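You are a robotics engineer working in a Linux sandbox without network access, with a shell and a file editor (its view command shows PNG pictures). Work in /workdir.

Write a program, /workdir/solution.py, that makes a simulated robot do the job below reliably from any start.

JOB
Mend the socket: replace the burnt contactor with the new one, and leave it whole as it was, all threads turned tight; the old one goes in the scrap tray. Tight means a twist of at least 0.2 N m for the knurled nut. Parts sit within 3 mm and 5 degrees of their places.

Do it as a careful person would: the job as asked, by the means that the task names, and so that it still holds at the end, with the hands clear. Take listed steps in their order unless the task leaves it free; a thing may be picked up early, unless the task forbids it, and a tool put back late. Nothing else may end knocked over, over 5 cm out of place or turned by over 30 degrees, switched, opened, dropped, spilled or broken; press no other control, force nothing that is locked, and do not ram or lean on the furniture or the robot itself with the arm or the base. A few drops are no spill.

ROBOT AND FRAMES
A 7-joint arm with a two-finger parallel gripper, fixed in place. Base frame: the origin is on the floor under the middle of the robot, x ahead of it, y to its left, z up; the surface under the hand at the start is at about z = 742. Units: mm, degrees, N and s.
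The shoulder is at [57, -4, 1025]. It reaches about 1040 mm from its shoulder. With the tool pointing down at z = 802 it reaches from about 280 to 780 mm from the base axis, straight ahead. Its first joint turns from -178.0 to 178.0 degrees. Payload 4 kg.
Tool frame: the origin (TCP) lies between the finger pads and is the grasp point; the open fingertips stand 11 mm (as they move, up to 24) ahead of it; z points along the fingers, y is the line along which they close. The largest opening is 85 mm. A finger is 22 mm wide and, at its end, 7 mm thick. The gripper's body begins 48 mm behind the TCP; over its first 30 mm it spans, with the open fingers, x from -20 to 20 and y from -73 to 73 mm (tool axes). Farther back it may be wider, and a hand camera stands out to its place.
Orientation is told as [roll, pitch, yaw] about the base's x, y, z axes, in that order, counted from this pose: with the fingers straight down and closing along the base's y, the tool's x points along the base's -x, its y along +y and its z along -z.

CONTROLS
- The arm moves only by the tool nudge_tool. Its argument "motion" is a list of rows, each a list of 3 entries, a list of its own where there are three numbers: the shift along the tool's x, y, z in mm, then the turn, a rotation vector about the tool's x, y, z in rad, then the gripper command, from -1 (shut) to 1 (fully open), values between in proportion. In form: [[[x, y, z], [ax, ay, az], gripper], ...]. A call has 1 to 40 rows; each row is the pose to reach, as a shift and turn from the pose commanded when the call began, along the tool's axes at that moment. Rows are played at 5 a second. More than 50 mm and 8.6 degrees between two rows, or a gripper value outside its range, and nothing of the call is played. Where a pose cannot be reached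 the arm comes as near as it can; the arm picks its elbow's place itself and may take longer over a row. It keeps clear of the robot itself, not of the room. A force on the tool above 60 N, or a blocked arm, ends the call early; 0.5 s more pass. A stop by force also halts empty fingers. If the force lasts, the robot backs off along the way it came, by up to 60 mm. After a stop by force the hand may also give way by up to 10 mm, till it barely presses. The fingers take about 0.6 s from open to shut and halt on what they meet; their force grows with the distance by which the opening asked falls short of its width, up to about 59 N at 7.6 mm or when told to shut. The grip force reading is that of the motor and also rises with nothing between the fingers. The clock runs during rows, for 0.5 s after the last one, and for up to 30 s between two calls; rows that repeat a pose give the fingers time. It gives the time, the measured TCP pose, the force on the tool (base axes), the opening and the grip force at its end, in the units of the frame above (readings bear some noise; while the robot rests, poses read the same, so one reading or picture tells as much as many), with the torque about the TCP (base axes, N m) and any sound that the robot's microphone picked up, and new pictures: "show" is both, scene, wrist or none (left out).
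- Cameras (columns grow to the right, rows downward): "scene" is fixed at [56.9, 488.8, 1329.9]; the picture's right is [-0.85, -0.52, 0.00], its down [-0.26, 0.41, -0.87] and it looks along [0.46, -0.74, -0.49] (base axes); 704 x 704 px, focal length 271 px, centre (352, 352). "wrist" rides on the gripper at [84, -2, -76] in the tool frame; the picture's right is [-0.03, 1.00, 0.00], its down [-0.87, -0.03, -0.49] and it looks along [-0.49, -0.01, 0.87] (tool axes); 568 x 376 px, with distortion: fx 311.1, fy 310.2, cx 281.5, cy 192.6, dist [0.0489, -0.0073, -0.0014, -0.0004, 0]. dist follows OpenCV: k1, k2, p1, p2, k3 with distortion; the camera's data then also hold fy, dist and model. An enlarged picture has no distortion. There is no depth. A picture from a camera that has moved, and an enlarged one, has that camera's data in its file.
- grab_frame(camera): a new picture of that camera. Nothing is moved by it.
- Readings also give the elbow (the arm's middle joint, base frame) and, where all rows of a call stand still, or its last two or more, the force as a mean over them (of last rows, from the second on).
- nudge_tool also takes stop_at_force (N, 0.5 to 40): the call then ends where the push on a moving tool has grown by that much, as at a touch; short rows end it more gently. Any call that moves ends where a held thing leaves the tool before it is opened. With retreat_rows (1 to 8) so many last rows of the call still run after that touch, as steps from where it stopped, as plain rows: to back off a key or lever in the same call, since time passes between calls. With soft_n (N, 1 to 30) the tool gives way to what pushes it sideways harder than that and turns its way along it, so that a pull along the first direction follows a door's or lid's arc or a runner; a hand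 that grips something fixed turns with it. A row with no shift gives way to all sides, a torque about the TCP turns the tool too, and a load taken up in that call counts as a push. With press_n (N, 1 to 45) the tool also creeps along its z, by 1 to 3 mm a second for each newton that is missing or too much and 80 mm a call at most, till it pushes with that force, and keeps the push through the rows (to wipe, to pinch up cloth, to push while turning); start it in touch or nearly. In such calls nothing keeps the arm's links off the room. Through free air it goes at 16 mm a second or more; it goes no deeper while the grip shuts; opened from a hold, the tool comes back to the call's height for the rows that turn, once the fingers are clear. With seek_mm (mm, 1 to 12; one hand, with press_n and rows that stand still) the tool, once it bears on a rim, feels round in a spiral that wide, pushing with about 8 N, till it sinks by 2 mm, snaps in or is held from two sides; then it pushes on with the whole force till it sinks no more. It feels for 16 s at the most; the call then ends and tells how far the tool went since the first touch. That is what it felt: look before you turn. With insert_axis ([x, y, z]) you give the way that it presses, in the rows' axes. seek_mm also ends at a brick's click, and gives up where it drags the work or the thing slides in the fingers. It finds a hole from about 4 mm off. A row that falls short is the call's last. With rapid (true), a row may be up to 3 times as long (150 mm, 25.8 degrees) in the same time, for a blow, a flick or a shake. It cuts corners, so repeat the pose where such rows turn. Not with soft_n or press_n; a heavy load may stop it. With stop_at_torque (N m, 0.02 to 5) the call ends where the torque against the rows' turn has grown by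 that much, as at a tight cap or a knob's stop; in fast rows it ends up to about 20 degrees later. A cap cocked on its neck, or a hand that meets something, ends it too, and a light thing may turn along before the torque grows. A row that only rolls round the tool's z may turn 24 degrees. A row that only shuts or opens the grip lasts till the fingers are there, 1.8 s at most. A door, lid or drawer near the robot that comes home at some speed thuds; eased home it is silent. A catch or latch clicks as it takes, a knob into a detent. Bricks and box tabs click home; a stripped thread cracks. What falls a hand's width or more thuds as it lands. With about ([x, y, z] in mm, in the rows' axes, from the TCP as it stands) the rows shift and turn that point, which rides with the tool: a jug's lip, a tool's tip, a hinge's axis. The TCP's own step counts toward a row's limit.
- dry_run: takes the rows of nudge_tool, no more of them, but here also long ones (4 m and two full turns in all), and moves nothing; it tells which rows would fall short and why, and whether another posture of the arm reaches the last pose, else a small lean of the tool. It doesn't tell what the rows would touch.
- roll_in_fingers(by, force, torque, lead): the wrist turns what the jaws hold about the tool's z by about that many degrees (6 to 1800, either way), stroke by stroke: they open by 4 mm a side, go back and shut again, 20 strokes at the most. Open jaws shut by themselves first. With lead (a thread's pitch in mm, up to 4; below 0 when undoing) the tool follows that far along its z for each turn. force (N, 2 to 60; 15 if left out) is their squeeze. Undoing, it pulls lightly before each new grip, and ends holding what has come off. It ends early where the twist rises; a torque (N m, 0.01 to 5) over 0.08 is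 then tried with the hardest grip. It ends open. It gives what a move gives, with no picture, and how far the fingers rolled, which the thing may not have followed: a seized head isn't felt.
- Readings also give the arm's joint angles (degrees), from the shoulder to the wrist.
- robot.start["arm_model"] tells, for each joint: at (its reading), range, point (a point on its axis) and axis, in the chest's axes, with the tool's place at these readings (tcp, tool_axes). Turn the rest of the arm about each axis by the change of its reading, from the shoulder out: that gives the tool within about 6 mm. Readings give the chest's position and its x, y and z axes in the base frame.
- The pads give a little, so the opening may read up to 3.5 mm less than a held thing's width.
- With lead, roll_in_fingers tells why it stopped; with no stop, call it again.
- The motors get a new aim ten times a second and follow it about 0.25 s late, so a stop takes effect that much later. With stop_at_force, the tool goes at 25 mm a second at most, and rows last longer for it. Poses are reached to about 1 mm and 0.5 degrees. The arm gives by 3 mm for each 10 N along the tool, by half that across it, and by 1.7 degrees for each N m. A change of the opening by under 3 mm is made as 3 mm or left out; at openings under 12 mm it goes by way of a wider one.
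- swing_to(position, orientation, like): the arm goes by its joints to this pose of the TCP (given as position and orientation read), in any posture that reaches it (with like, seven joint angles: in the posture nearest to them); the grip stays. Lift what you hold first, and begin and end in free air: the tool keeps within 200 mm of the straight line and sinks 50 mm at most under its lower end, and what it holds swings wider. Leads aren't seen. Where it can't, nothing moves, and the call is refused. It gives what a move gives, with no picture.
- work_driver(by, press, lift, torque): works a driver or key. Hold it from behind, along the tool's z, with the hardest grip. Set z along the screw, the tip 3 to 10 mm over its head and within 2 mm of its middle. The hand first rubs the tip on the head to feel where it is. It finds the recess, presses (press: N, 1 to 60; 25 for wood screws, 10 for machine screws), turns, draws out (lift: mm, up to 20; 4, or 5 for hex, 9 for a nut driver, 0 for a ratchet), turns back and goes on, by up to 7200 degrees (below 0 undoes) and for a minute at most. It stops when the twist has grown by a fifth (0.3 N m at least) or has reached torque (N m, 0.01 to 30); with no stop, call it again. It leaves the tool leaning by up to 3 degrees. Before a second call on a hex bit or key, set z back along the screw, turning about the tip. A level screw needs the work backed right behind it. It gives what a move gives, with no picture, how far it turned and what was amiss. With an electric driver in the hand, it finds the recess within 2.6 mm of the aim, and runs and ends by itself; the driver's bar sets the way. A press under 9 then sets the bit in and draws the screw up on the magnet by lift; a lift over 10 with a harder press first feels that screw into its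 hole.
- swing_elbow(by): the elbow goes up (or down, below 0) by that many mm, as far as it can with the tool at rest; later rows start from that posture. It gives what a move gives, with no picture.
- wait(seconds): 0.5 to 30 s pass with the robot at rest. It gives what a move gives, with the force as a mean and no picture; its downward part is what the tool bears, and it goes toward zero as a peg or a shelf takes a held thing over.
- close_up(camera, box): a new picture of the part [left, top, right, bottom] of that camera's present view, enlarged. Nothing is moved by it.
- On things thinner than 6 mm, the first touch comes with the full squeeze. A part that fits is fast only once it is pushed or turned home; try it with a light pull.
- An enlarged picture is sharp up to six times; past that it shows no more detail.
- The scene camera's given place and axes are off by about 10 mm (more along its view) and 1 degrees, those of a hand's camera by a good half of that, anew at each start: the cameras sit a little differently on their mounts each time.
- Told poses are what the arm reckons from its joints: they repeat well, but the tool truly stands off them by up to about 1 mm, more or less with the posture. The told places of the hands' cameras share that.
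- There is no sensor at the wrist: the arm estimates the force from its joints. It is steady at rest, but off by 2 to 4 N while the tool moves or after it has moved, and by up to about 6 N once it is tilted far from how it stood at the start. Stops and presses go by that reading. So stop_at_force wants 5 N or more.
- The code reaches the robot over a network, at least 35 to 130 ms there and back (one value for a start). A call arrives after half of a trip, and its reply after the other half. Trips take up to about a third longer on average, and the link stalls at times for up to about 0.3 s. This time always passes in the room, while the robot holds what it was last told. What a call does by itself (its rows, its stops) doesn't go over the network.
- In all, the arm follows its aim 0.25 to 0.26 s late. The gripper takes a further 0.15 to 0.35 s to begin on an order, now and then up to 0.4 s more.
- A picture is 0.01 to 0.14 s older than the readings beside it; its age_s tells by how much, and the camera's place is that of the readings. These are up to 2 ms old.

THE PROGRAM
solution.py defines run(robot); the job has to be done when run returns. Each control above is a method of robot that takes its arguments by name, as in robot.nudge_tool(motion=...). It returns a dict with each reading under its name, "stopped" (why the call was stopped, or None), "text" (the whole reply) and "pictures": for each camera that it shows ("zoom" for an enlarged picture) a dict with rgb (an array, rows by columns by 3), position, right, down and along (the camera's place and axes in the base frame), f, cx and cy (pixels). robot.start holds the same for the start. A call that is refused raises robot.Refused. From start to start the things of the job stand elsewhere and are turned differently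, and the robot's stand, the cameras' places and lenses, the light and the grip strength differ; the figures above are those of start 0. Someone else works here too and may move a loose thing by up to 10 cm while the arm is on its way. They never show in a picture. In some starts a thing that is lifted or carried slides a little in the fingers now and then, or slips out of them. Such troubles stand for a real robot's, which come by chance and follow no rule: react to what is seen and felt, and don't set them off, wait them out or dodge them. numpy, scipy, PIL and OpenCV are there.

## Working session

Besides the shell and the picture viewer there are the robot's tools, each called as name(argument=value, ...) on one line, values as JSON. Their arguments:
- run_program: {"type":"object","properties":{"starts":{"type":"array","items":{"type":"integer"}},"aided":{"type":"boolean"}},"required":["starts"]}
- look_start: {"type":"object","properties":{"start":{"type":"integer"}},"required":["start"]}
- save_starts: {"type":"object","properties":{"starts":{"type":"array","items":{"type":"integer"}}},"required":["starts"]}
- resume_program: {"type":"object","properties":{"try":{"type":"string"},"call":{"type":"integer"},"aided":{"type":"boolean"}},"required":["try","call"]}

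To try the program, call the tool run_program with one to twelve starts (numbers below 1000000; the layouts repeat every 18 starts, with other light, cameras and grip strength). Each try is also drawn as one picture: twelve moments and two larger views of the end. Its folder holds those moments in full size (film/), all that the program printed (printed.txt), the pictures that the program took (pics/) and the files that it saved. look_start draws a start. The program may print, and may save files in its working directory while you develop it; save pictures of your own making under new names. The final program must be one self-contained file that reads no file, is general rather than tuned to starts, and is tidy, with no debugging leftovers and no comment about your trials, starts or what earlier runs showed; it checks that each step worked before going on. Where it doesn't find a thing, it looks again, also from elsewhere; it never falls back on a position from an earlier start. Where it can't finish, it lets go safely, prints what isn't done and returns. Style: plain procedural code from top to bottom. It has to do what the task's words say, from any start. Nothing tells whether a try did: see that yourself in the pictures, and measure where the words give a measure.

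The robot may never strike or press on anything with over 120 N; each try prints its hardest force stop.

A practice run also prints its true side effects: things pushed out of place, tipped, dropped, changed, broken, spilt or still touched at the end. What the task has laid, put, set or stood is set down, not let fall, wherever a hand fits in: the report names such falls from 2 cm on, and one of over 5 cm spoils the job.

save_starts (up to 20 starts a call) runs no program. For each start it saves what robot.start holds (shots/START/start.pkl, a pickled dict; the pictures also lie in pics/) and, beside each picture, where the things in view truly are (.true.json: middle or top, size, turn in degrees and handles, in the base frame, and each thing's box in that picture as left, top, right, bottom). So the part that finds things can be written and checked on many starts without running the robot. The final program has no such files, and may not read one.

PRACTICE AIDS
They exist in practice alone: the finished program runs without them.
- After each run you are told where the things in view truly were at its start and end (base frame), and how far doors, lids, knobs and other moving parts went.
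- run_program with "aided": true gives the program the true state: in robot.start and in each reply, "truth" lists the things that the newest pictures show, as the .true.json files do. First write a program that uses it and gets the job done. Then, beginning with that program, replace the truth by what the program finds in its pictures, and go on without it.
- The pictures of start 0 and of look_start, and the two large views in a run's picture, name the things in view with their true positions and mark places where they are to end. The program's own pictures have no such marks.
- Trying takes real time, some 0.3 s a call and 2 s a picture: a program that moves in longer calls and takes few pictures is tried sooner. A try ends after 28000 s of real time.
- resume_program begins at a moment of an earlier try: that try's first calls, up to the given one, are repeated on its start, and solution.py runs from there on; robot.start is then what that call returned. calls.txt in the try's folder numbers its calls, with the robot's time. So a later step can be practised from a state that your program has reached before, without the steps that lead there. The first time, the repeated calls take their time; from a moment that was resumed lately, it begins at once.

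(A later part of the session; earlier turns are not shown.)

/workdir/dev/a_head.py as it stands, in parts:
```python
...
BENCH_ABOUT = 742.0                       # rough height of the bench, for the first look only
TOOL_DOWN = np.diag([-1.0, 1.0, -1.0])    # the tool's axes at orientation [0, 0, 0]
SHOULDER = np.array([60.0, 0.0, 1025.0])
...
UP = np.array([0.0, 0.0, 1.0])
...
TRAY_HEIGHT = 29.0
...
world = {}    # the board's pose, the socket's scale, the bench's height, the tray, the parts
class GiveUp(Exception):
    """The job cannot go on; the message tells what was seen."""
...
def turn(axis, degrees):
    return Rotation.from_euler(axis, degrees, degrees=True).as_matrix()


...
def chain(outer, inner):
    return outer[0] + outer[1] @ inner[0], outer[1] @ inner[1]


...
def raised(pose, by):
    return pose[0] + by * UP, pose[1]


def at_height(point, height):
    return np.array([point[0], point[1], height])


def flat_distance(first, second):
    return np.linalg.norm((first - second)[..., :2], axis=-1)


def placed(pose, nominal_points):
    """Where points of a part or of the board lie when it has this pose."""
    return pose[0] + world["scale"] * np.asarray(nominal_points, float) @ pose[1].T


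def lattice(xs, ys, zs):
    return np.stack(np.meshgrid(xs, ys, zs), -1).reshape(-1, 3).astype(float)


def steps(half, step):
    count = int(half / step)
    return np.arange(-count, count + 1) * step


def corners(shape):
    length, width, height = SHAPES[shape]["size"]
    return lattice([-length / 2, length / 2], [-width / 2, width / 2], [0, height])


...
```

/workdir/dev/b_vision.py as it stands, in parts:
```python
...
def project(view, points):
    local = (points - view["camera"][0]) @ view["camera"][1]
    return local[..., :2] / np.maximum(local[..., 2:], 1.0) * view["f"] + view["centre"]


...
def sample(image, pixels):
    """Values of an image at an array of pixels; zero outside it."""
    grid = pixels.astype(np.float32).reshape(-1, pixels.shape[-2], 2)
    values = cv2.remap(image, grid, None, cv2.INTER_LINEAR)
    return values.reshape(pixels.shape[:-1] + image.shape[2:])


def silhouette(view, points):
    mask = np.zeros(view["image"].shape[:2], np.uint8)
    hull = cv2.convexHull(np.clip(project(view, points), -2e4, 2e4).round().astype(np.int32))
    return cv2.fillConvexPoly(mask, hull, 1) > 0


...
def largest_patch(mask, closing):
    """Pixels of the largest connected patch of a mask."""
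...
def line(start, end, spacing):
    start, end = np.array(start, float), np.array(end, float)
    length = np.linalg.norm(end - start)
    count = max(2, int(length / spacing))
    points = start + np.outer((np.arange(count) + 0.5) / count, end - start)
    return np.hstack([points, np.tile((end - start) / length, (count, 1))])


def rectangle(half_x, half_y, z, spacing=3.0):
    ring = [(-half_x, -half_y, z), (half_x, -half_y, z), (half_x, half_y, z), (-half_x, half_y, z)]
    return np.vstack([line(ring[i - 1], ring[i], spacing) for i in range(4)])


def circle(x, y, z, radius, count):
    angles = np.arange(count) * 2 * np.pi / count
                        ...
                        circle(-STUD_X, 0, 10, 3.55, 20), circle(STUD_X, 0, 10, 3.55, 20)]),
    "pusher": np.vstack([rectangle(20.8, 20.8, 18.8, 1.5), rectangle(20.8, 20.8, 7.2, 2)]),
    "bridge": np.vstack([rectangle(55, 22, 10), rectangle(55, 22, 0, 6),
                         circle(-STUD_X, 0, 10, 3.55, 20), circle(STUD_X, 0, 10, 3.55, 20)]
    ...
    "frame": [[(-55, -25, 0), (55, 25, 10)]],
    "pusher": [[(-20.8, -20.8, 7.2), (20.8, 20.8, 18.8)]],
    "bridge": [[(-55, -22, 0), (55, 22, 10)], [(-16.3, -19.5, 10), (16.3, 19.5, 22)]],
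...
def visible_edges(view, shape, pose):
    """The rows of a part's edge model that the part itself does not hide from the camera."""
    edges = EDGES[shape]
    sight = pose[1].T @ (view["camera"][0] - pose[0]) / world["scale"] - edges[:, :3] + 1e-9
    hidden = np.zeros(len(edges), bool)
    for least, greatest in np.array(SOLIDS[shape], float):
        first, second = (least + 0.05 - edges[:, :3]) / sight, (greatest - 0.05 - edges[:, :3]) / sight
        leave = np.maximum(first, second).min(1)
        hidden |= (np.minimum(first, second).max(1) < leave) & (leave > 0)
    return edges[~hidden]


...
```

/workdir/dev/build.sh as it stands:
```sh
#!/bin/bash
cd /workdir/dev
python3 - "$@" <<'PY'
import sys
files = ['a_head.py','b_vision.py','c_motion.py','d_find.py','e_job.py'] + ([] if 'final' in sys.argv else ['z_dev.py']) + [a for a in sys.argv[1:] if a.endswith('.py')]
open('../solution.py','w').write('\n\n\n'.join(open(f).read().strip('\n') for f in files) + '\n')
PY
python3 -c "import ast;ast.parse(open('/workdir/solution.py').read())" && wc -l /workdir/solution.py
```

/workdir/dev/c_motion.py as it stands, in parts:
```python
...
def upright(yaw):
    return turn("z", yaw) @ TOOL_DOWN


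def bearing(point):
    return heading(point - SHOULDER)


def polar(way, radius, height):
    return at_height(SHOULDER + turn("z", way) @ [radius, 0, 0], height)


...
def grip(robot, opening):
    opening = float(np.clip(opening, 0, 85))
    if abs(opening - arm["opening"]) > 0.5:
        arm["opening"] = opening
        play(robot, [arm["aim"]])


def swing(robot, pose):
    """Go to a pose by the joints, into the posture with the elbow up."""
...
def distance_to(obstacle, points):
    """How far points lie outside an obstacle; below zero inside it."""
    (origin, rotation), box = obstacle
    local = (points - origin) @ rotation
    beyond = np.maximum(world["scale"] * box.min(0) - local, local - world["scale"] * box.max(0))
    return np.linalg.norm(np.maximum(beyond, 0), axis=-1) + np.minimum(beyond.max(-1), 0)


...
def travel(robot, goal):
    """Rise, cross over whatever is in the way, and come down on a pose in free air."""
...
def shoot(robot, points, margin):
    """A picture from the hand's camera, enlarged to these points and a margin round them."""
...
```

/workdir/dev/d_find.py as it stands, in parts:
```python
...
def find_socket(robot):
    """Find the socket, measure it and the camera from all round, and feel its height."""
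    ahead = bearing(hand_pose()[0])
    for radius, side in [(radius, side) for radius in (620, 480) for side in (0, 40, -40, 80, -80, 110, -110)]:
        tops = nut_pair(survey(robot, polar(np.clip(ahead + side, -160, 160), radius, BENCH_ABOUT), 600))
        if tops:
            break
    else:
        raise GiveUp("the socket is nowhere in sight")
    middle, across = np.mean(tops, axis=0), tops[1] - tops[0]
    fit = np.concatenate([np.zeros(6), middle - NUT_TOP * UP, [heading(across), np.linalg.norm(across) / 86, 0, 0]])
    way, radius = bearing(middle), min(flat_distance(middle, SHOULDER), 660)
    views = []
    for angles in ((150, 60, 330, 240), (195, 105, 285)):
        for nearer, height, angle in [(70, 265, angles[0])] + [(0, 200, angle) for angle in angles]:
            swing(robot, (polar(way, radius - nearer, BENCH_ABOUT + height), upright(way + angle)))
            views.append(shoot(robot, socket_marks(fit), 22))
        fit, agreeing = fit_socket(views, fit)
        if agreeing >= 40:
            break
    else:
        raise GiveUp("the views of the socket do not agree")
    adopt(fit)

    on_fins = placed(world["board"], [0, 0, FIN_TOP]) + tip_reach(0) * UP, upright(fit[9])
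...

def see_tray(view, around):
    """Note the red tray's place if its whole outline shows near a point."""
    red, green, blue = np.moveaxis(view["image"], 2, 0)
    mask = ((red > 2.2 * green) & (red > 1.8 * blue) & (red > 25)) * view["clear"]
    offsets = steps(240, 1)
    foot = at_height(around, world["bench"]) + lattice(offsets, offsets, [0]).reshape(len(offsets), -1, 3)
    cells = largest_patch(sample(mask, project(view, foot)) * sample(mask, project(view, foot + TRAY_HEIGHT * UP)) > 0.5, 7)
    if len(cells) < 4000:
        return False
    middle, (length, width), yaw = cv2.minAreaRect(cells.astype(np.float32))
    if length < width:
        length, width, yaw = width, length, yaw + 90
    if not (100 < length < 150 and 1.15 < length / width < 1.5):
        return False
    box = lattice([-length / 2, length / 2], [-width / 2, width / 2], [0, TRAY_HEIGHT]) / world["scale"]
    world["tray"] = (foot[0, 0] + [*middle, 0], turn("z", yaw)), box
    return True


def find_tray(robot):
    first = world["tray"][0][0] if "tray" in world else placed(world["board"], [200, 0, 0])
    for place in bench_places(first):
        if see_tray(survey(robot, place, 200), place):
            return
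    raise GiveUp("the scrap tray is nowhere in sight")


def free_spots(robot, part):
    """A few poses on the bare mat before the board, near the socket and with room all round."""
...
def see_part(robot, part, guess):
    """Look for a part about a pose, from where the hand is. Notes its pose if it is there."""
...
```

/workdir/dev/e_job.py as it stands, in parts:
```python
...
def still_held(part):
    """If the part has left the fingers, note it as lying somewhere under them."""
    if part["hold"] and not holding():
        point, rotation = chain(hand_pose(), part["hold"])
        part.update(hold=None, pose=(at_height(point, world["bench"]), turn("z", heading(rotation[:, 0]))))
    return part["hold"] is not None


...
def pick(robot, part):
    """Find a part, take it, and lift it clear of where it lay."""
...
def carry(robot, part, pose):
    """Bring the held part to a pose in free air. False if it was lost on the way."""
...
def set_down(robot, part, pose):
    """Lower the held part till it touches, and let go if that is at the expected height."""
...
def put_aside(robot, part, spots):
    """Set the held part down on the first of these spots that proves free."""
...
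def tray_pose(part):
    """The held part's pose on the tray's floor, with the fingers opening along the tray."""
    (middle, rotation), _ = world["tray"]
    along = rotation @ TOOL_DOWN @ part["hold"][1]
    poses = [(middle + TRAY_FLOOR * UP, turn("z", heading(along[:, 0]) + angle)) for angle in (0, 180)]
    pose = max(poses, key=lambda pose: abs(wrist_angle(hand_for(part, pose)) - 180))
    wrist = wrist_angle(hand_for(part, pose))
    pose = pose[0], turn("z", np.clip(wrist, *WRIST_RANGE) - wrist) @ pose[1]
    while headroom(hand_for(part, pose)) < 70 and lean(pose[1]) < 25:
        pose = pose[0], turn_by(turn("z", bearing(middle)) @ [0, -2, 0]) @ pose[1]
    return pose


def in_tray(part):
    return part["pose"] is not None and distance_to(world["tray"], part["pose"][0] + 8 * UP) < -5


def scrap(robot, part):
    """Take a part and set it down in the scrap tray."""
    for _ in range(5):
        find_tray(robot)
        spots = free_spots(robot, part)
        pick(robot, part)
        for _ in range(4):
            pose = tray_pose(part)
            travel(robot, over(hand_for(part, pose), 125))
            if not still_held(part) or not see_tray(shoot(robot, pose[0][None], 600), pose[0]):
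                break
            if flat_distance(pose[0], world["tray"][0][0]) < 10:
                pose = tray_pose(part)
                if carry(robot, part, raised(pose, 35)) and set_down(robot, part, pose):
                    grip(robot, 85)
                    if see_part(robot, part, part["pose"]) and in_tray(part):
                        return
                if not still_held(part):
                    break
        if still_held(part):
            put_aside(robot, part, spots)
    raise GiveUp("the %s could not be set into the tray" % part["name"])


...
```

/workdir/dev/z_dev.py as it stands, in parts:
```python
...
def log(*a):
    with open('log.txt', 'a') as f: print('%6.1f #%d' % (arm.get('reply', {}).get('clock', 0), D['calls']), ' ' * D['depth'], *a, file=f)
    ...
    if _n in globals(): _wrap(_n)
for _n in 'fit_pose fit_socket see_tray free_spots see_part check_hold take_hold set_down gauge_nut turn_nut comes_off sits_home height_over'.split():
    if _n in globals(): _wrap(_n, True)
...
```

View /tmp/m.png

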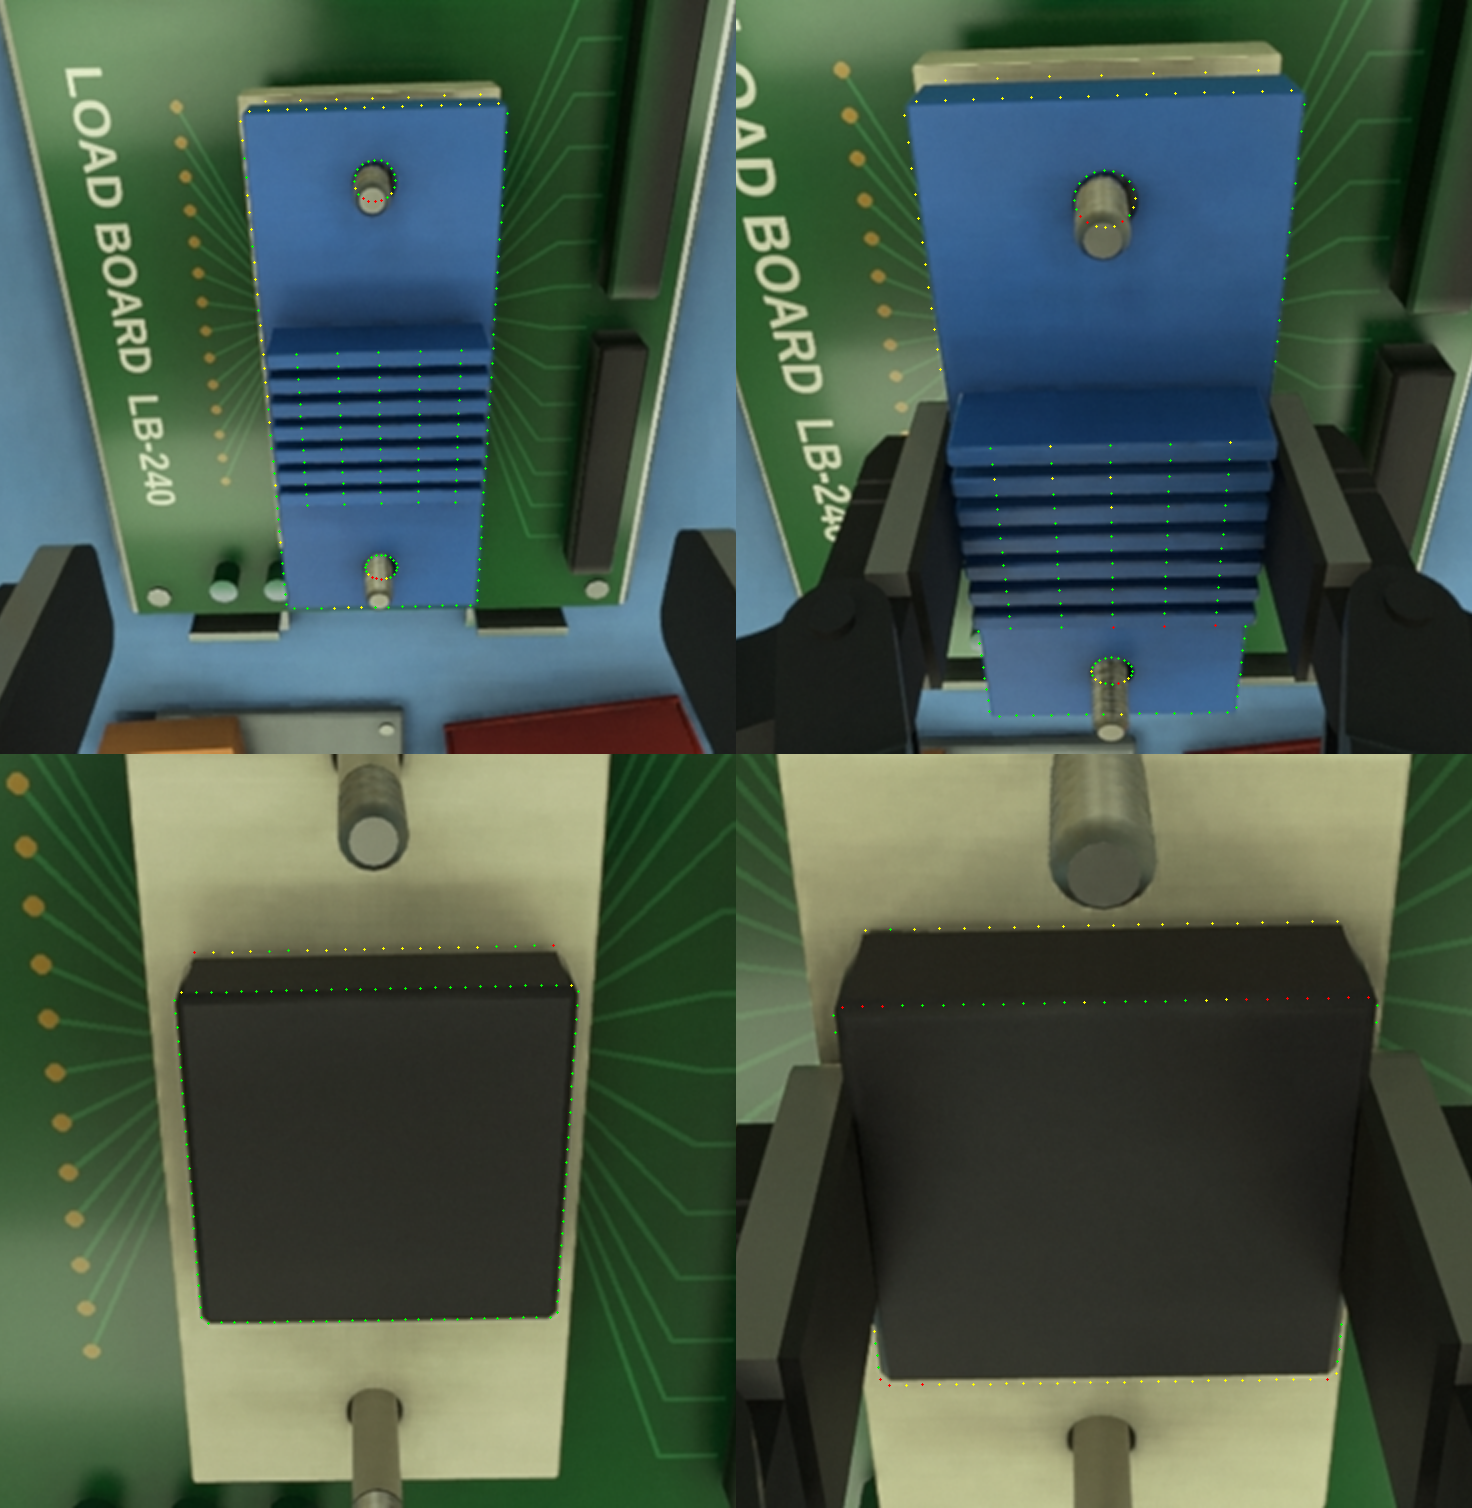

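```bash
cd /workdir && cat > dev/ed.py <<'EOF'
def sub(f, a, b):
    p = '/workdir/dev/' + f; s = open(p).read()
    assert s.count(a) == 1, (f, s.count(a), a[:60])
    open(p, 'w').write(s.replace(a, b))
def func(f, name, new):
    import re
    p = '/workdir/dev/' + f; s = open(p).read()
    m = re.search(r'^def %s\(.*?(?=\n\n\n|\n*\Z)' % name, s, re.S | re.M); assert m, name
    s = s[:m.start()] + new.strip('\n') + s[m.end():]
    open(p, 'w').write(re.sub(r'\n{4,}', '\n\n\n', s))
EOF
cd dev && python3 - <<'EOF'
from ed import *
func('b_vision.py', 'rectangle', '''
def rectangle(half_x, half_y, z, spacing=3.0):
    x, y = half_x - 0.7, half_y - 0.7
    return np.vstack([line((-x, side * half_y, z), (x, side * half_y, z), spacing) for side in (-1, 1)]
                     + [line((side * half_x, -y, z), (side * half_x, y, z), spacing) for side in (-1, 1)])
''')
sub('b_vision.py', '''    "pusher": np.vstack([rectangle(20.8, 20.8, 18.8, 1.5), rectangle(20.8, 20.8, 7.2, 2)]),
    "bridge": np.vstack([rectangle(55, 22, 10), rectangle(55, 22, 0, 6),''', '''    "pusher": np.vstack([rectangle(21, 21, 18, 1.5), rectangle(21, 21, 8, 1.5)]
                        + [line((x, y, 8), (x, y, 18), 1.2) for x in (-20.8, 20.8) for y in (-20.8, 20.8)]),
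    "bridge": np.vstack([rectangle(54.8, 21.85, 10), rectangle(54.8, 21.85, 0, 6),''')
sub('b_vision.py', '[[(-20.8, -20.8, 7.2), (20.8, 20.8, 18.8)]]', '[[(-20.8, -20.8, 8), (20.8, 20.8, 18)]]')
sub('b_vision.py', '''    """The rows of a part's edge model that the part itself does not hide from the camera."""''',
'''    """The rows of a part's edge model that it does not hide itself; of the black pusher, the outline."""''')
sub('b_vision.py', '& (leave > 0)', '& ((leave > 0) | (shape == "pusher"))')

func('c_motion.py', 'survey', '''
def survey_pose(point):
    """The hand high up and tilted, so that its camera looks straight down past the fingers at a point."""
    way, radius = bearing(point), np.clip(flat_distance(point, SHOULDER) - 90, 400, 680)
    return polar(way, radius, BENCH_ABOUT + 350), turn("xyz", [0, 30, way + 180]) @ TOOL_DOWN


def survey(robot, point, span):
    travel(robot, survey_pose(point))
    grip(robot, 85)
    return shoot(robot, point[None], span)
''')
sub('d_find.py', '''    for radius, side in [(radius, side) for radius in (620, 480) for side in (0, 40, -40, 80, -80, 110, -110)]:
''', '''    swing(robot, survey_pose(polar(ahead, 590, 0)))
    for radius, side in [(radius, side) for radius in (590, 720, 490) for side in (0, -30, 30, 60, -60, -90, 90)]:
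''')
func('d_find.py', 'see_tray', '''
def tray_cells(view, around):
    """A grid on the bench; which cells are red from foot to rim height; which are in plain view."""
    red, green, blue = np.moveaxis(view["image"], 2, 0)
    mask = ((red > 2.2 * green) & (red > 1.8 * blue) & (red > 25)) * view["clear"]
    offsets = steps(240, 1)
    foot = at_height(around, world["bench"]) + lattice(offsets, offsets, [0]).reshape(len(offsets), -1, 3)
    low, high = project(view, foot), project(view, foot + TRAY_HEIGHT * UP)
    return [foot] + [sample(image, low) * sample(image, high) > 0.5 for image in (mask, view["clear"])]


def see_tray(view, around):
    """Note the red tray's place if its whole outline shows near a point."""
    foot, red, _ = tray_cells(view, around)
    cells = largest_patch(red, 7)
    if len(cells) < 4000:
        return False
    middle, (length, width), yaw = cv2.minAreaRect(cells.astype(np.float32))
    if length < width:
        length, width, yaw = width, length, yaw + 90
    if not (100 < length < 150 and 1.15 < length / width < 1.5):
        return False
    box = lattice([-length / 2, length / 2], [-width / 2, width / 2], [0, TRAY_HEIGHT]) / world["scale"]
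    world["tray"] = (foot[0, 0] + [*middle, 0], turn("z", yaw)), box
    return True


def tray_in_place(robot, part):
    """Looking past a held part: does the tray still stand where it was seen?"""
    view = shoot(robot, world["tray"][0][0][None], 600)
    view["clear"][silhouette(view, placed(chain(view["tool"], part["hold"]), corners(part["shape"])))] = 0
    foot, red, seen = tray_cells(view, world["tray"][0][0])
    outside = distance_to(world["tray"], foot + UP)
    expected, red = seen & (outside < 0), red & (outside < 15)
    return (expected & red).sum() > 0.75 * (expected | red).sum()
''')
sub('e_job.py', 'along = rotation @ TOOL_DOWN @ part["hold"][1]', 'along = rotation @ upright(90) @ part["hold"][1]')
func('e_job.py', 'scrap', '''
def scrap(robot, part):
    """Take a part and set it down in the scrap tray."""
    for _ in range(6):
        spots = free_spots(robot, part)
        find_tray(robot)
        pick(robot, part)
        pose = tray_pose(part)
        if carry(robot, part, raised(pose, 36)) and tray_in_place(robot, part) and set_down(robot, part, pose):
            grip(robot, 85)
            if see_part(robot, part, part["pose"]) and in_tray(part):
                return
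        if still_held(part):
            put_aside(robot, part, spots)
    raise GiveUp("the %s could not be set into the tray" % part["name"])
''')
sub('d_find.py', '''    way, radius = bearing(middle), min(flat_distance(middle, SHOULDER), 660)
    views = []
    for angles in ((150, 60, 330, 240), (195, 105, 285)):
        for nearer, height, angle in [(70, 265, angles[0])] + [(0, 200, angle) for angle in angles]:
            swing(robot, (polar(way, radius - nearer, BENCH_ABOUT + height), upright(way + angle)))
''', '''    way, radius = bearing(middle), min(flat_distance(middle, SHOULDER), 660)
    views = []
    for angles in ((60, 150, 240, 330), (285, 195, 105)):
        for nearer, height, angle in [(70, 265, 180)] + [(0, 200, angle) for angle in angles]:
            travel(robot, (polar(way, radius - nearer, BENCH_ABOUT + height), upright(way + angle)))
''')
sub('z_dev.py', "'fit_pose fit_socket see_tray", "'best_pose tray_in_place fit_socket see_tray")
EOF
./build.sh
```

```text
1305 /workdir/solution.py
```

run_program(starts=[0,1,4,8,13,14], aided=true)

```text
start 0: the program ran to its end; ended at 591 s after 354 calls; force stops 0; side effects: none; picture: runs/010_start0/film.png
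truly, at the start (base frame, mm): contactor middle [503.0, -26.0, 755.0], turned 178.0 degrees; guide frame middle [603.0, 170.0, 786.0], turned -95.0 degrees; pusher block middle [603.0, 170.0, 794.0], turned -95.0 degrees; finned bridge middle [603.0, 170.0, 816.0], turned -95.0 degrees; knurled nut middle [607.0, 216.0, 829.0], turned -95.0 degrees; knurled nut middle [599.0, 125.0, 830.0], turned 46.0 degrees; burnt contactor middle [603.0, 170.0, 773.0], turned -95.0 degrees; scrap top [663.0, -83.0, 746.0], turned -86.0 degrees; scrap tray middle [663.0, -83.0, 756.0], turned -86.0 degrees
truly, at the end (base frame, mm): contactor middle [603.0, 170.0, 773.0], turned -95.0 degrees; guide frame middle [604.0, 171.0, 786.0], turned -95.0 degrees; pusher block middle [604.0, 171.0, 794.0], turned -95.0 degrees; finned bridge middle [603.0, 170.0, 816.0], turned -95.0 degrees; knurled nut middle [607.0, 216.0, 835.0], turned -175.0 degrees; knurled nut middle [409.0, 115.0, 756.0], turned -90.0 degrees; burnt contactor middle [664.0, -84.0, 753.0], turned 7.0 degrees; scrap top [663.0, -83.0, 746.0], turned -86.0 degrees; leaflet middle [885.0, 84.0, 882.0], turned -94.0 degrees; scrap tray middle [663.0, -83.0, 756.0], turned -86.0 degrees
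Stopped: the arm was stopped on its way: stopped in row 7: the arm was blocked; the commanded pose is now the measured one. Not done: start the left nut; start the right nut; run the right nut down; run the left nut down; tighten the nuts.

start 1: the program ran to its end; ended at 235 s after 122 calls; force stops 0; side effects: none; picture: runs/010_start1/film.png
truly, at the start (base frame, mm): contactor middle [598.0, 74.0, 761.0], turned 31.0 degrees; guide frame middle [685.0, 294.0, 788.0], turned -95.0 degrees; pusher block middle [685.0, 294.0, 796.0], turned -95.0 degrees; finned bridge middle [685.0, 294.0, 816.0], turned -95.0 degrees; knurled nut middle [689.0, 336.0, 828.0], turned -95.0 degrees; knurled nut middle [681.0, 251.0, 830.0], turned 67.0 degrees; burnt contactor middle [685.0, 294.0, 776.0], turned -95.0 degrees; scrap top [768.0, 46.0, 751.0], turned -100.0 degrees
truly, at the end (base frame, mm): contactor middle [598.0, 74.0, 761.0], turned 31.0 degrees; guide frame middle [685.0, 294.0, 788.0], turned -95.0 degrees; pusher block middle [685.0, 294.0, 796.0], turned -95.0 degrees; finned bridge middle [685.0, 294.0, 816.0], turned -95.0 degrees; knurled nut middle [504.0, 230.0, 761.0], turned 101.0 degrees; knurled nut middle [681.0, 251.0, 830.0], turned 67.0 degrees; burnt contactor middle [685.0, 294.0, 776.0], turned -95.0 degrees; scrap top [768.0, 46.0, 751.0], turned -100.0 degrees
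Stopped: the left nut is nowhere in sight. Not done: undo the left nut; undo the right nut; take off the bridge; take off the pusher block; take off the guide frame; put the burnt contactor in the scrap tray; fit the new contactor; refit the guide frame; refit the pusher block; refit the bridge; start the left nut; start the right nut; run the right nut down; run the left nut down; tighten the nuts.

start 4: the program ran to its end; ended at 459 s after 265 calls; force stops 0; side effects: none; picture: runs/010_start4/film.png
truly, at the start (base frame, mm): contactor middle [83.0, -430.0, 755.0], turned -90.0 degrees; guide frame middle [275.0, -546.0, 784.0], turned 178.0 degrees; pusher block middle [275.0, -546.0, 791.0], turned 178.0 degrees; finned bridge middle [275.0, -546.0, 811.0], turned 178.0 degrees; knurled nut middle [317.0, -547.0, 824.0], turned -124.0 degrees; knurled nut middle [234.0, -544.0, 825.0], turned 165.0 degrees; burnt contactor middle [275.0, -546.0, 773.0], turned 178.0 degrees; scrap top [7.0, -655.0, 748.0], turned 180.0 degrees
truly, at the end (base frame, mm): contactor middle [239.0, -518.0, 773.0], turned -178.0 degrees; guide frame middle [533.0, -281.0, 749.0], turned 178.0 degrees; pusher block middle [275.0, -281.0, 754.0], turned 178.0 degrees; finned bridge middle [433.0, -378.0, 755.0], turned 178.0 degrees; knurled nut middle [330.0, -376.0, 758.0], turned 150.0 degrees; knurled nut middle [228.0, -375.0, 758.0], turned 86.0 degrees; burnt contactor middle [7.0, -656.0, 755.0], turned -80.0 degrees; scrap top [7.0, -655.0, 748.0], turned 180.0 degrees; leaflet middle [302.0, -827.0, 872.0], turned -178.0 degrees; scrap tray middle [7.0, -655.0, 759.0], turned 180.0 degrees
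Stopped: the new contactor could not be taken. Not done: fit the new contactor; refit the guide frame; refit the pusher block; refit the bridge; start the left nut; start the right nut; run the right nut down; run the left nut down; tighten the nuts.

start 8: the program ran to its end; ended at 657 s after 374 calls; force stops 0; side effects: none; picture: runs/010_start8/film.png
truly, at the start (base frame, mm): contactor middle [392.0, 336.0, 748.0], turned -139.0 degrees; guide frame middle [599.0, 316.0, 779.0], turned -87.0 degrees; finned bridge middle [599.0, 316.0, 805.0], turned -87.0 degrees; knurled nut middle [597.0, 356.0, 817.0], turned -87.0 degrees; knurled nut middle [601.0, 276.0, 817.0], turned -87.0 degrees; burnt contactor middle [599.0, 316.0, 768.0], turned -87.0 degrees; scrap top [724.0, 90.0, 745.0], turned -102.0 degrees
truly, at the end (base frame, mm): contactor middle [392.0, 336.0, 748.0], turned -139.0 degrees; guide frame middle [410.0, 557.0, 746.0], turned -87.0 degrees; pusher block middle [331.0, 430.0, 750.0], turned -87.0 degrees; finned bridge middle [341.0, 229.0, 751.0], turned -87.0 degrees; knurled nut middle [428.0, 452.0, 754.0], turned 64.0 degrees; knurled nut middle [439.0, 226.0, 754.0], turned 72.0 degrees; burnt contactor middle [470.0, 291.0, 748.0], turned -87.0 degrees; scrap top [724.0, 90.0, 745.0], turned -102.0 degrees; scrap tray middle [724.0, 90.0, 756.0], turned -102.0 degrees; leaflet middle [834.0, 382.0, 874.0], turned -97.0 degrees
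Stopped: the burnt contactor could not be set into the tray. Not done: put the burnt contactor in the scrap tray; fit the new contactor; refit the guide frame; refit the pusher block; refit the bridge; start the left nut; start the right nut; run the right nut down; run the left nut down; tighten the nuts.

start 13: the program ran to its end; ended at 548 s after 322 calls; force stops 0; side effects: none; picture: runs/010_start13/film.png
truly, at the start (base frame, mm): contactor middle [96.0, -425.0, 749.0], turned 132.0 degrees; guide frame middle [348.0, -537.0, 783.0], turned -179.0 degrees; pusher block middle [348.0, -537.0, 791.0], turned -179.0 degrees; finned bridge middle [348.0, -537.0, 813.0], turned -179.0 degrees; knurled nut middle [394.0, -536.0, 826.0], turned -97.0 degrees; knurled nut middle [302.0, -538.0, 828.0], turned 3.0 degrees; burnt contactor middle [348.0, -537.0, 770.0], turned -179.0 degrees; scrap top [124.0, -648.0, 742.0], turned -160.0 degrees
truly, at the end (base frame, mm): contactor middle [348.0, -537.0, 770.0], turned -179.0 degrees; guide frame middle [349.0, -537.0, 783.0], turned -179.0 degrees; pusher block middle [349.0, -537.0, 791.0], turned -179.0 degrees; finned bridge middle [348.0, -537.0, 813.0], turned -179.0 degrees; knurled nut middle [394.0, -536.0, 831.0], turned -66.0 degrees; knurled nut middle [261.0, -315.0, 753.0], turned -78.0 degrees; burnt contactor middle [124.0, -648.0, 750.0], turned -69.0 degrees; scrap top [124.0, -648.0, 742.0], turned -160.0 degrees; leaflet middle [428.0, -829.0, 877.0], turned 174.0 degrees; scrap tray middle [124.0, -648.0, 753.0], turned -160.0 degrees
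Stopped: the arm was stopped on its way: stopped in row 6: the arm was blocked; the commanded pose is now the measured one. Not done: start the left nut; start the right nut; run the right nut down; run the left nut down; tighten the nuts.

start 14: the program ran to its end; ended at 732 s after 359 calls; force stops 0; side effects: none; picture: runs/010_start14/film.png
truly, at the start (base frame, mm): contactor middle [575.0, 176.0, 742.0], turned 104.0 degrees; guide frame middle [636.0, 329.0, 775.0], turned -90.0 degrees; pusher block middle [636.0, 329.0, 782.0], turned -90.0 degrees; finned bridge middle [636.0, 329.0, 804.0], turned -90.0 degrees; knurled nut middle [636.0, 374.0, 818.0], turned 29.0 degrees; knurled nut middle [636.0, 283.0, 818.0], turned 17.0 degrees; burnt contactor middle [636.0, 329.0, 762.0], turned -90.0 degrees; scrap top [740.0, 62.0, 735.0], turned -97.0 degrees
truly, at the end (base frame, mm): contactor middle [637.0, 329.0, 762.0], turned 90.0 degrees; guide frame middle [637.0, 329.0, 775.0], turned -90.0 degrees; pusher block middle [636.0, 329.0, 782.0], turned -90.0 degrees; finned bridge middle [437.0, 488.0, 754.0], turned -89.0 degrees; knurled nut middle [451.0, 373.0, 745.0], turned -124.0 degrees; knurled nut middle [445.0, 261.0, 745.0], turned 170.0 degrees; burnt contactor middle [741.0, 62.0, 742.0], turned -10.0 degrees; scrap top [740.0, 62.0, 735.0], turned -97.0 degrees; scrap tray middle [740.0, 62.0, 746.0], turned -97.0 degrees
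Stopped: the finned bridge is nowhere in sight. Not done: refit the bridge; start the left nut; start the right nut; run the right nut down; run the left nut down; tighten the nuts.
```

```bash
cd /workdir; cat > dev/L <<'EOF'
#!/usr/bin/env python3
import sys, re
r, s = sys.argv[1].split('_'); t0 = float(sys.argv[2]) if len(sys.argv) > 2 else 0; t1 = float(sys.argv[3]) if len(sys.argv) > 3 else 1e9
pat = sys.argv[4] if len(sys.argv) > 4 else ''
for l in open('/workdir/runs/%03d_start%s/log.txt' % (int(r), s)):
    m = re.match(r' *([\d.]+) #\d+', l)
    if m and not t0 <= float(m.group(1)) <= t1: continue
    l = re.sub(r' +', ' ', l).strip().replace('[ ', '[').replace(', ', ',').replace('-0. ', '0 ').replace(' 0. ', ' 0 ')
    if pat == 'q':
        if ' . ' in l or 'best_pose' in l or 'locate' in l: continue
    elif not re.search(pat, l): continue
    l = re.sub(r'(put_aside \D*|free_spots )\(.*', r'\1', l)
    if 'best_pose' in l or 'height_over' in l: l = re.sub(r' (pose|hold)=.*', '', l)
    print(l[:210])
EOF
chmod +x dev/L; dev/L 10_0 570; echo; dev/L 10_1 150 180; echo; dev/L 10_8 400 440 'tray|PIC|set_down|see_part'
```

```text
570.8 #341 . nudge 1 [607.5,214.8,876.0] [0.1,-0.3,-95.0] F [0.3,0.1,0.7] Mz 0.15 op 28.4 49.5 J3,7 [-20,52]
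571.5 #342 PIC k058_check_hold ('knurled nut',[607,216,851],836,-2,0)
571.5 #342 < check_hold True hold=<[0.8 -0.1 39.9] T[0. 0.1 0 ]>
571.5 #343 . nudge 1 [607.9,215.0,869.9] [0.1,-0.3,-95.0] F [0.8,0.5,1.4] Mz 0.07 op 28.4 49.0 J3,7 [-20,52]
572.4 #344 . nudge 10 {'at_force': 6} [607.4,215.3,861.3] [0.1,-0.3,-95.0] F [0.3,-0.9,4.0] Mz 0.04 op 28.4 49.4 J3,7 [-20,52]
575.0 #344 < height_over -0.34
575.0 #345 . nudge 2 {'at_force': 7} [607.4,215.3,861.2] [0.1,-0.3,-95.0] F [-0.8,-1.7,8.9] Mz 0.05 op 28.4 49.1 J3,7 [-20,52]
575.9 #345 < height_over -0.44
575.9 #345 < insert True hold=<[0.8 -0.1 39.9] T[0. 0.1 0 ]>
575.9 #346 . nudge 26 [607.9,216.3,860.2] [0.0,-0.3,57.0] F [-2.8,-0.9,10.5] Mz 0.05 op 28.4 48.7 J3,7 [30,-127]
581.7 #347 . nudge 1 [607.9,216.3,860.2] [0.0,-0.3,57.0] F [-2.4,-0.7,9.2] Mz 0.05 op 28.4 49.0 J3,7 [30,-127]
582.5 #348 . nudge 2 [607.9,216.3,860.3] [0.0,-0.3,57.0] F [-0.3,0.1,2.7] Mz 0.04 op 28.4 49.2 J3,7 [30,-127]
583.4 #348 < comes_off True hold=<[0.8 -0.1 39.9] T[0. 0.1 0 ]>
583.4 #349 . nudge 4 [607.9,216.3,860.3] [0.0,-0.2,57.0] F [5.8,2.1,-17.0] Mz 0.04 op 28.4 48.8 J3,7 [30,-127]
584.8 #350 . nudge 1 [607.9,216.3,860.3] [0.0,-0.2,57.0] F [9.0,3.4,-24.8] Mz 0.05 op 28.4 48.8 J3,7 [30,-127]
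585.5 #351 . nudge 23 [606.6,218.5,860.7] [-2.5,6.6,90.7] F [2.8,-0.4,-1.3] Mz -0.19 op 28.4 50.0 J3,7 [25,-103] stops so far: 1 | stopped in row 7: the arm was blocked; the commanded pose is now the measured o
587.4 #351 > withdraw
587.4 #352 . nudge 30 {'at_force': 8} [606.6,218.5,860.7] [-2.5,6.6,90.7] F [1.4,-1.6,-0.2] Mz -0.14 op 28.4 49.9 J3,7 [25,-103] stops so far: 1 | stopped in row 3: TOUCH
588.6 #353 . nudge 1 [605.7,218.0,860.9] [-2.5,6.6,90.7] F [0.8,-1.0,0.8] Mz -0.11 op 39.2 0.0 J3,7 [25,-103] stops so far: 1
589.8 #354 . nudge 4 [604.6,218.1,972.9] [-2.6,6.6,90.6] F [1.0,0.2,-0.6] Mz -0.01 op 39.2 0.1 J3,7 [27,-104] stops so far: 1
591.2 #354 < withdraw
591.2 #354 END

152.3 #64 < turn_nut True pose=<[688.1 336.1 821.1] [0. 0 -94.8]> height=6.11
152.3 #65 . nudge 2 [688.4,336.3,864.7] [0.0,-0.1,-1.9] F [0.0,0.5,-0.8] Mz -0.11 op 26.0 24.7 J3,7 [-25,146]
153.3 #65 < comes_off True pose=<[688.1 336.1 821.1] [0. 0 -94.8]> height=6.11
153.3 #65 < take_hold hold=<[0.3 -0.2 38.3] T[0. 0.1 0 ]>
153.3 #66 . nudge 1 [688.2,336.3,864.3] [0.0,-0.1,-1.9] F [0.0,0.7,-1.0] Mz -0.11 op 26.0 40.5 J3,7 [-25,146]
154.6 #67 . nudge 4 [688.5,336.4,874.4] [0.0,-0.1,-1.9] F [1.0,0.7,-0.1] Mz -0.05 op 26.0 40.9 J3,7 [-24,146]
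155.9 #67 > put_aside left nut 
155.9 #68 . nudge 1 [687.9,336.7,887.0] [-0.1,-0.1,-1.9] F [0.1,1.2,-0.7] Mz 0.01 op 26.0 40.3 J3,7 [-24,147]
156.8 #69 . nudge 12 [588.8,356.7,889.7] [-0.1,-0.2,-55.9] F [0.5,0.7,0.5] Mz 0.0 op 15.2 0.1 J3,7 [-18,82] heard: thud,thud | stopped in row 8: the held thing left the tool; the commanded pose is now the measu
158.8 #69 < check_hold False pose=<[588.5 356.7 747.6] [0. 0 -55.9]> height=6.11
158.8 #69 < put_aside False pose=<[588.5 356.7 747.6] [0. 0 -55.9]> height=6.11
158.8 #69 > take_off left nut
158.8 #70 . nudge 15 [423.2,257.3,1092.6] [0.0,30.2,-144.5] F [-0.6,1.3,0.6] Mz -0.1 op 15.2 0.0 J3,7 [-14,1]
162.3 #71 . swing 0 [423.6,257.6,1092.4] [0.1,30.1,-144.4] F [-0.5,1.5,0.6] Mz -0.12 op 15.2 0.0 J3,7 [-14,1]
163.9 #72 . nudge 1 [423.6,257.6,1092.5] [0.1,30.1,-144.8] F [-0.4,1.6,0.7] Mz -0.11 op 84.8 0.1 J3,7 [-14,0]
166.1 #73 PIC k014_free_spots 
166.1 #73 < free_spots 
166.1 #73 > pick left nut
166.1 #73 > locate left nut
166.1 #74 . nudge 19 [588.1,357.3,843.5] [0.1,0.0,-25.6] F [0.3,0.9,0.5] Mz 0.03 op 84.8 0.1 J3,7 [-22,109]
170.5 #75 . nudge 1 [588.6,356.8,840.5] [0.1,-0.1,-25.8] F [0.6,0.8,0.6] Mz 0.11 op 84.8 0.0 J3,7 [-22,109]
171.3 #76 PIC k015_see_part
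171.3 #76 < best_pose (None,0.00)
171.3 #76 < best_pose (<[596.8 342.9 747.8] [-4.5 -1.3 -55.9]>,0.30)
171.3 #76 < see_part False pose=None height=6.11
171.3 #77 . nudge 1 [588.4,356.7,844.6] [0.2,-0.1,-25.8] F [0.7,1.3,0.3] Mz 0.09 op 84.8 0.2 J3,7 [-22,109]
172.1 #78 . nudge 19 [514.0,305.8,1092.4] [-0.2,30.1,-146.2] F [-0.4,0.7,1.5] Mz -0.04 op 84.8 0.1 J3,7 [-4,-1]
176.5 #79 PIC k016_locate
176.5 #80 . nudge 2 [478.6,257.2,1092.6] [-0.2,30.2,-148.6] F [0.0,0.2,1.8] Mz -0.04 op 84.8 0.1 J3,7 [-4,0]
177.7 #81 PIC k017_locate
177.7 #82 . nudge 10 [504.9,230.3,841.0] [0.0,-0.1,-100.7] F [0.2,1.2,1.4] Mz 0.1 op 84.8 0.1 J3,7 [-6,47]

400.9 #191 PIC k029_check_hold ('guide frame',[408,556,777],773,-87,0)
408.3 #196 < set_down True pose=<[409.5 556.7 740.2] [0.1 0.1 -87.3]>
413.1 #199 PIC k030_free_spots 
413.1 #199 > find_tray
416.3 #201 PIC k031_find_tray
416.3 #201 < see_tray True
416.3 #201 < find_tray
420.3 #203 PIC k032_see_part
420.3 #203 < see_part True pose=<[599.3 315.7 760.9] [0 0 -87.3]>
425.9 #208 PIC k033_pick
432.7 #213 PIC k034_check_hold ('burnt contactor',[725,89,794],788,-13,0)
433.7 #215 PIC k035_tray_in_place ('burnt contactor',[724,89,787],781,-13,0)
433.7 #215 < tray_in_place False hold=<[-0.5 0 25.2] T[0.1 -0.4 -0.1]>
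```

```bash
cd /workdir && dev/L 10_4 365 420 | sed 's/J3,7[^ ]* [^ ]*//' | head -70; echo; dev/L 10_14 470 540 'q' | head -40
```

```text
365.6 #194 . nudge 33 [7.8,-656.4,858.7] [0.0,0.0,-79.6] F [-0.2,-1.1,0.6] Mz 0.04 op 44.5 52.4 
372.9 #195 . nudge 2 [8.3,-656.2,816.0] [0.1,-0.1,-79.4] F [-1.6,-0.6,0.2] Mz 0.2 op 44.5 52.7 
373.9 #196 PIC k033_check_hold ('burnt contactor',[7,-656,798],791,-80,0)
373.9 #196 < check_hold True hold=<[0.5 -0.4 24.9] T[0.1 0.1 0.2]>
373.9 #197 . nudge 1 [7.7,-656.5,809.4] [0.0,0.0,-79.5] F [-0.2,-0.9,-1.0] Mz 0.19 op 44.5 51.7 
374.9 #198 PIC k034_tray_in_place ('burnt contactor',[7,-656,791],784,-80,0)
374.9 #198 < tray_in_place True hold=<[0.5 -0.4 24.9] T[0.1 0.1 0.2]>
374.9 #199 . nudge 7 {'at_force': 8} [8.0,-656.2,777.2] [0.0,0.0,-79.5] F [-1.0,0.1,-0.7] Mz 0.25 op 44.5 52.1 
377.1 #200 . nudge 6 {'at_force': 6} [7.9,-656.7,773.3] [0.0,-0.1,-79.5] F [-0.2,0.3,2.4] Mz 0.21 op 44.5 52.4  stopped in row 6: TOUCH
378.9 #200 < height_over -0.34
378.9 #201 . nudge 1 [7.9,-656.6,773.3] [0.0,-0.1,-79.5] F [-0.4,0.6,1.5] Mz 0.22 op 54.3 0.1 
380.1 #202 . nudge 4 [7.1,-656.1,828.3] [0.0,-0.1,-79.5] F [-0.9,0.0,-0.2] Mz 0.04 op 54.3 0.0 
381.6 #202 < set_down True pose=<[7.4 -656.4 748.4] [-0.1 0 -79.7]>
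381.6 #203 . nudge 1 [8.2,-656.1,828.1] [0.0,-0.1,-79.5] F [-1.7,1.1,0.4] Mz 0.06 op 85.2 0.1 
382.8 #204 PIC k035_see_part ('burnt contactor',[7,-656,755],748,-80,0) ('scrap tray',[7,-655,759],745,180,0)
382.8 #204 < best_pose (<[8. -656.9 748.1] [-0.1 -0.4 -79.6]>,1.00)
382.8 #204 < see_part True pose=<[8. -656.9 748.1] [-0.1 -0.4 -79.6]>
382.8 #204 < scrap pose=<[8. -656.9 748.1] [-0.1 -0.4 -79.6]>
382.8 #204 > refit new contactor
382.8 #204 > pick new contactor
382.8 #204 > locate new contactor
382.8 #205 . nudge 23 [83.6,-427.9,827.4] [0.4,7.9,90.8] F [-1.9,0.4,-0.3] Mz 0.13 op 85.2 0.1 
388.2 #206 . swing 0 [83.9,-427.5,827.6] [0.5,7.6,90.5] F [0.2,-0.8,1.4] Mz 0.05 op 85.2 0.0 
390.1 #207 PIC k036_see_part
390.1 #207 < best_pose (<[83.6 -431.2 747.7] [-0.4 -7.8 -89.6]>,1.00)
390.1 #207 < see_part True pose=<[83.6 -431.2 747.7] [-0.4 -7.8 -89.6]>
390.1 #207 < locate pose=<[83.6 -431.2 747.7] [-0.4 -7.8 -89.6]>
390.1 #208 . nudge 1 [83.7,-427.4,827.2] [0.5,7.8,90.5] F [-1.4,-0.8,0.1] Mz 0.1 op 56.4 0.1 
391.6 #209 . nudge 2 [83.8,-427.2,793.9] [0.4,7.8,90.5] F [-0.8,0.3,0.0] Mz 0.19 op 56.4 0.1 
392.6 #210 . nudge 6 {'at_force': 8} [84.0,-427.6,772.6] [0.5,7.8,90.5] F [-1.8,0.4,1.5] Mz 0.23 op 56.4 0.1 
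394.4 #211 . nudge 1 [84.0,-427.7,772.7] [0.5,7.9,90.6] F [-1.7,0.5,1.7] Mz 0.24 op 44.5 52.8 
395.6 #212 PIC k037_pick ('contactor',[84,-429,755],745,-89,8)
395.6 #212 < best_pose (<[83.9 -431.1 747.7] [-0.4 -7.8 -89.4]>,1.00)
395.6 #212 < take_hold hold=<[0 -0.1 25.3] T[0.1 -0.1 0 ]>
395.6 #213 . nudge 3 [83.9,-427.7,782.1] [0.5,7.8,90.5] F [-1.1,-0.1,0.5] Mz 0.06 op 44.5 52.5 
397.0 #213 < pick hold=<[0 -0.1 25.3] T[0.1 -0.1 0 ]>
397.0 #213 > insert new contactor <[276.1 -545.5 766.1] [0. 0 177.7]>
397.0 #214 . nudge 3 [83.3,-427.7,859.9] [0.4,7.8,90.6] F [-0.8,0.3,0.0] Mz -0.09 op 44.5 53.0 
398.2 #215 . nudge 12 [275.9,-544.9,859.4] [-0.1,0.2,177.9] F [-0.2,0.6,1.8] Mz 0.08 op 34.5 0.0  stopped in row 12: the held thing left the tool; the commanded pose is now the measured one
401.5 #215 < check_hold False pose=<[276. -544.7 744.8] [0. 0 177.9]>
401.5 #215 < insert False pose=<[276. -544.7 744.8] [0. 0 177.9]>
401.5 #215 > pick new contactor
401.5 #215 > locate new contactor
401.5 #216 . nudge 2 [275.8,-544.5,825.0] [0.0,0.2,177.8] F [0.3,-0.1,1.6] Mz 0.17 op 34.5 0.2 
402.5 #217 . nudge 1 [276.0,-544.7,824.7] [0.0,0.2,177.8] F [-0.2,0.9,1.6] Mz 0.09 op 85.2 0.1 
404.1 #218 PIC k038_see_part
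404.1 #218 < best_pose (<[279. -544.5 741.3] [1.7 -1. 177.7]>,0.36)
404.1 #218 < best_pose (<[267. -545.4 751. ] [-1.7 4.4 178.6]>,0.48)
404.1 #218 < see_part False pose=None
404.1 #219 . nudge 1 [275.2,-544.9,845.7] [0.0,0.2,177.8] F [-1.0,0.8,0.6] Mz -0.01 op 85.2 0.1 
405.2 #220 . nudge 13 [241.9,-460.7,1092.2] [0.0,30.2,111.6] F [-1.4,-0.3,-1.0] Mz 0.09 op 85.2 0.2 
408.4 #221 . swing 0 [242.4,-460.9,1091.8] [0.0,30.1,111.8] F [-1.6,-0.5,-0.6] Mz 0.12 op 85.2 0.1 
409.4 #222 PIC k039_locate
409.4 #223 . nudge 13 [239.1,-514.8,848.0] [-0.2,0.0,-177.3] F [-0.2,1.0,-0.2] Mz 0.11 op 85.2 0.1 
413.2 #224 PIC k040_see_part
413.2 #224 < best_pose (<[238.5 -515.3 765.8] [0.2 -0.4 -177.5]>,0.71)
413.2 #224 < see_part True pose=<[238.5 -515.3 765.8] [0.2 -0.4 -177.5]>
413.2 #224 < locate pose=<[238.5 -515.3 765.8] [0.2 -0.4 -177.5]>
413.2 #225 . nudge 1 [239.2,-514.9,848.4] [-0.2,0.1,-177.4] F [1.2,0.3,0.2] Mz 0.09 op 56.4 0.1 
414.6 #226 . nudge 2 [240.1,-530.8,829.5] [3.0,0.0,-177.5] F [1.6,-17.8,19.9] Mz 0.25 op 60.1 14.3 
415.8 #227 . nudge 6 {'at_force': 8} [240.3,-535.4,825.9] [3.5,0.1,-177.5] F [-1.0,0.3,3.1] Mz 0.05 op 58.8 1.3  stopped in row 4: TOUCH
417.2 #228 . nudge 1 [240.1,-534.6,826.8] [3.4,0.1,-177.5] F [-0.4,0.2,3.2] Mz -0.01 op 58.4 0.9 
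418.1 #229 . nudge 2 [240.2,-533.7,844.3] [3.2,0.1,-177.5] F [0.7,0.2,0.1] Mz -0.15 op 56.8 0.1 
419.1 #229 > locate new contactor
419.1 #230 . nudge 1 [240.1,-533.8,844.2] [3.3,0.1,-177.5] F [0.6,0.4,0.1] Mz -0.13 op 84.8 0.1 

474.1 #256 PIC k044_see_part
474.1 #256 < see_part True pose=<[344.9 588.9 731.6] [0. 0 -89.6]>
479.6 #261 PIC k045_pick
479.6 #261 < take_hold hold=<[0.6 -0.3 21.9] T[0.3 -0.1 -0.3]>
481.0 #262 < pick hold=<[0.6 -0.3 21.9] T[0.3 -0.1 -0.3]>
481.0 #262 > insert guide frame <[635.5 328.7 769.8] [0. 0 -89.8]>
482.3 #263 < check_hold False pose=<[344.8 589.1 731.6] [0. 0 -89.4]>
482.3 #263 < insert False pose=<[344.8 589.1 731.6] [0. 0 -89.4]>
482.3 #263 > pick guide frame
484.6 #266 PIC k046_see_part ('guide frame',[346,589,736],731,-87,0)
484.6 #266 < see_part True pose=<[345. 588.9 731.6] [0. 0 -87.3]>
490.6 #271 PIC k047_pick ('guide frame',[345,589,736],731,-87,0)
490.6 #271 < take_hold hold=<[-0.2 -0.2 23. ] T[0.2 0.1 0 ]>
492.0 #272 < pick hold=<[-0.2 -0.2 23. ] T[0.2 0.1 0 ]>
492.0 #272 > insert guide frame <[635.5 328.7 769.8] [0. 0 -89.8]>
498.6 #277 PIC k048_check_hold ('guide frame',[636,329,829],824,-90,0)
498.6 #277 < check_hold True hold=<[-0.2 -0.5 23.1] T[0.2 0.1 -0.1]>
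502.1 #279 < height_over 38.79
504.1 #280 < height_over 30.09
506.2 #281 < height_over 30.19
509.4 #282 < height_over 29.19
511.5 #284 PIC k049_check_hold ('guide frame',[637,329,829],823,-90,1)
511.5 #284 < check_hold True hold=<[-0.6 -0.1 24.3] T[0.3 -0.4 0 ]>
515.0 #286 < height_over 37.43
519.2 #287 < height_over -1.47
519.2 #287 < insert True hold=<[-0.6 -0.1 24.3] T[0.3 -0.4 0 ]>
522.9 #291 PIC k050_see_part ('guide frame',[637,329,775],769,-90,0)
522.9 #291 < see_part True pose=<[635.9 329.3 769.8] [0. 0 -89.8]>
522.9 #291 < sits_home True pose=<[635.9 329.3 769.8] [0. 0 -89.8]>
522.9 #291 < refit pose=<[635.9 329.3 769.8] [0. 0 -89.8]>
522.9 #291 > refit pusher block guide frame
522.9 #291 > pick pusher block
529.1 #295 PIC k051_see_part
529.1 #295 < see_part True pose=<[359.2 194.8 731.6] [0. 0 -89.7]>
534.4 #300 PIC k052_pick
534.4 #300 < take_hold hold=<[0.2 0.3 32. ] T[0.2 0.2 0.1]>
535.7 #301 < pick hold=<[0.2 0.3 32. ] T[0.2 0.2 0.1]>
535.7 #301 > insert pusher block <[635.9 329.3 773. ] [0. 0 -89.8]>
```

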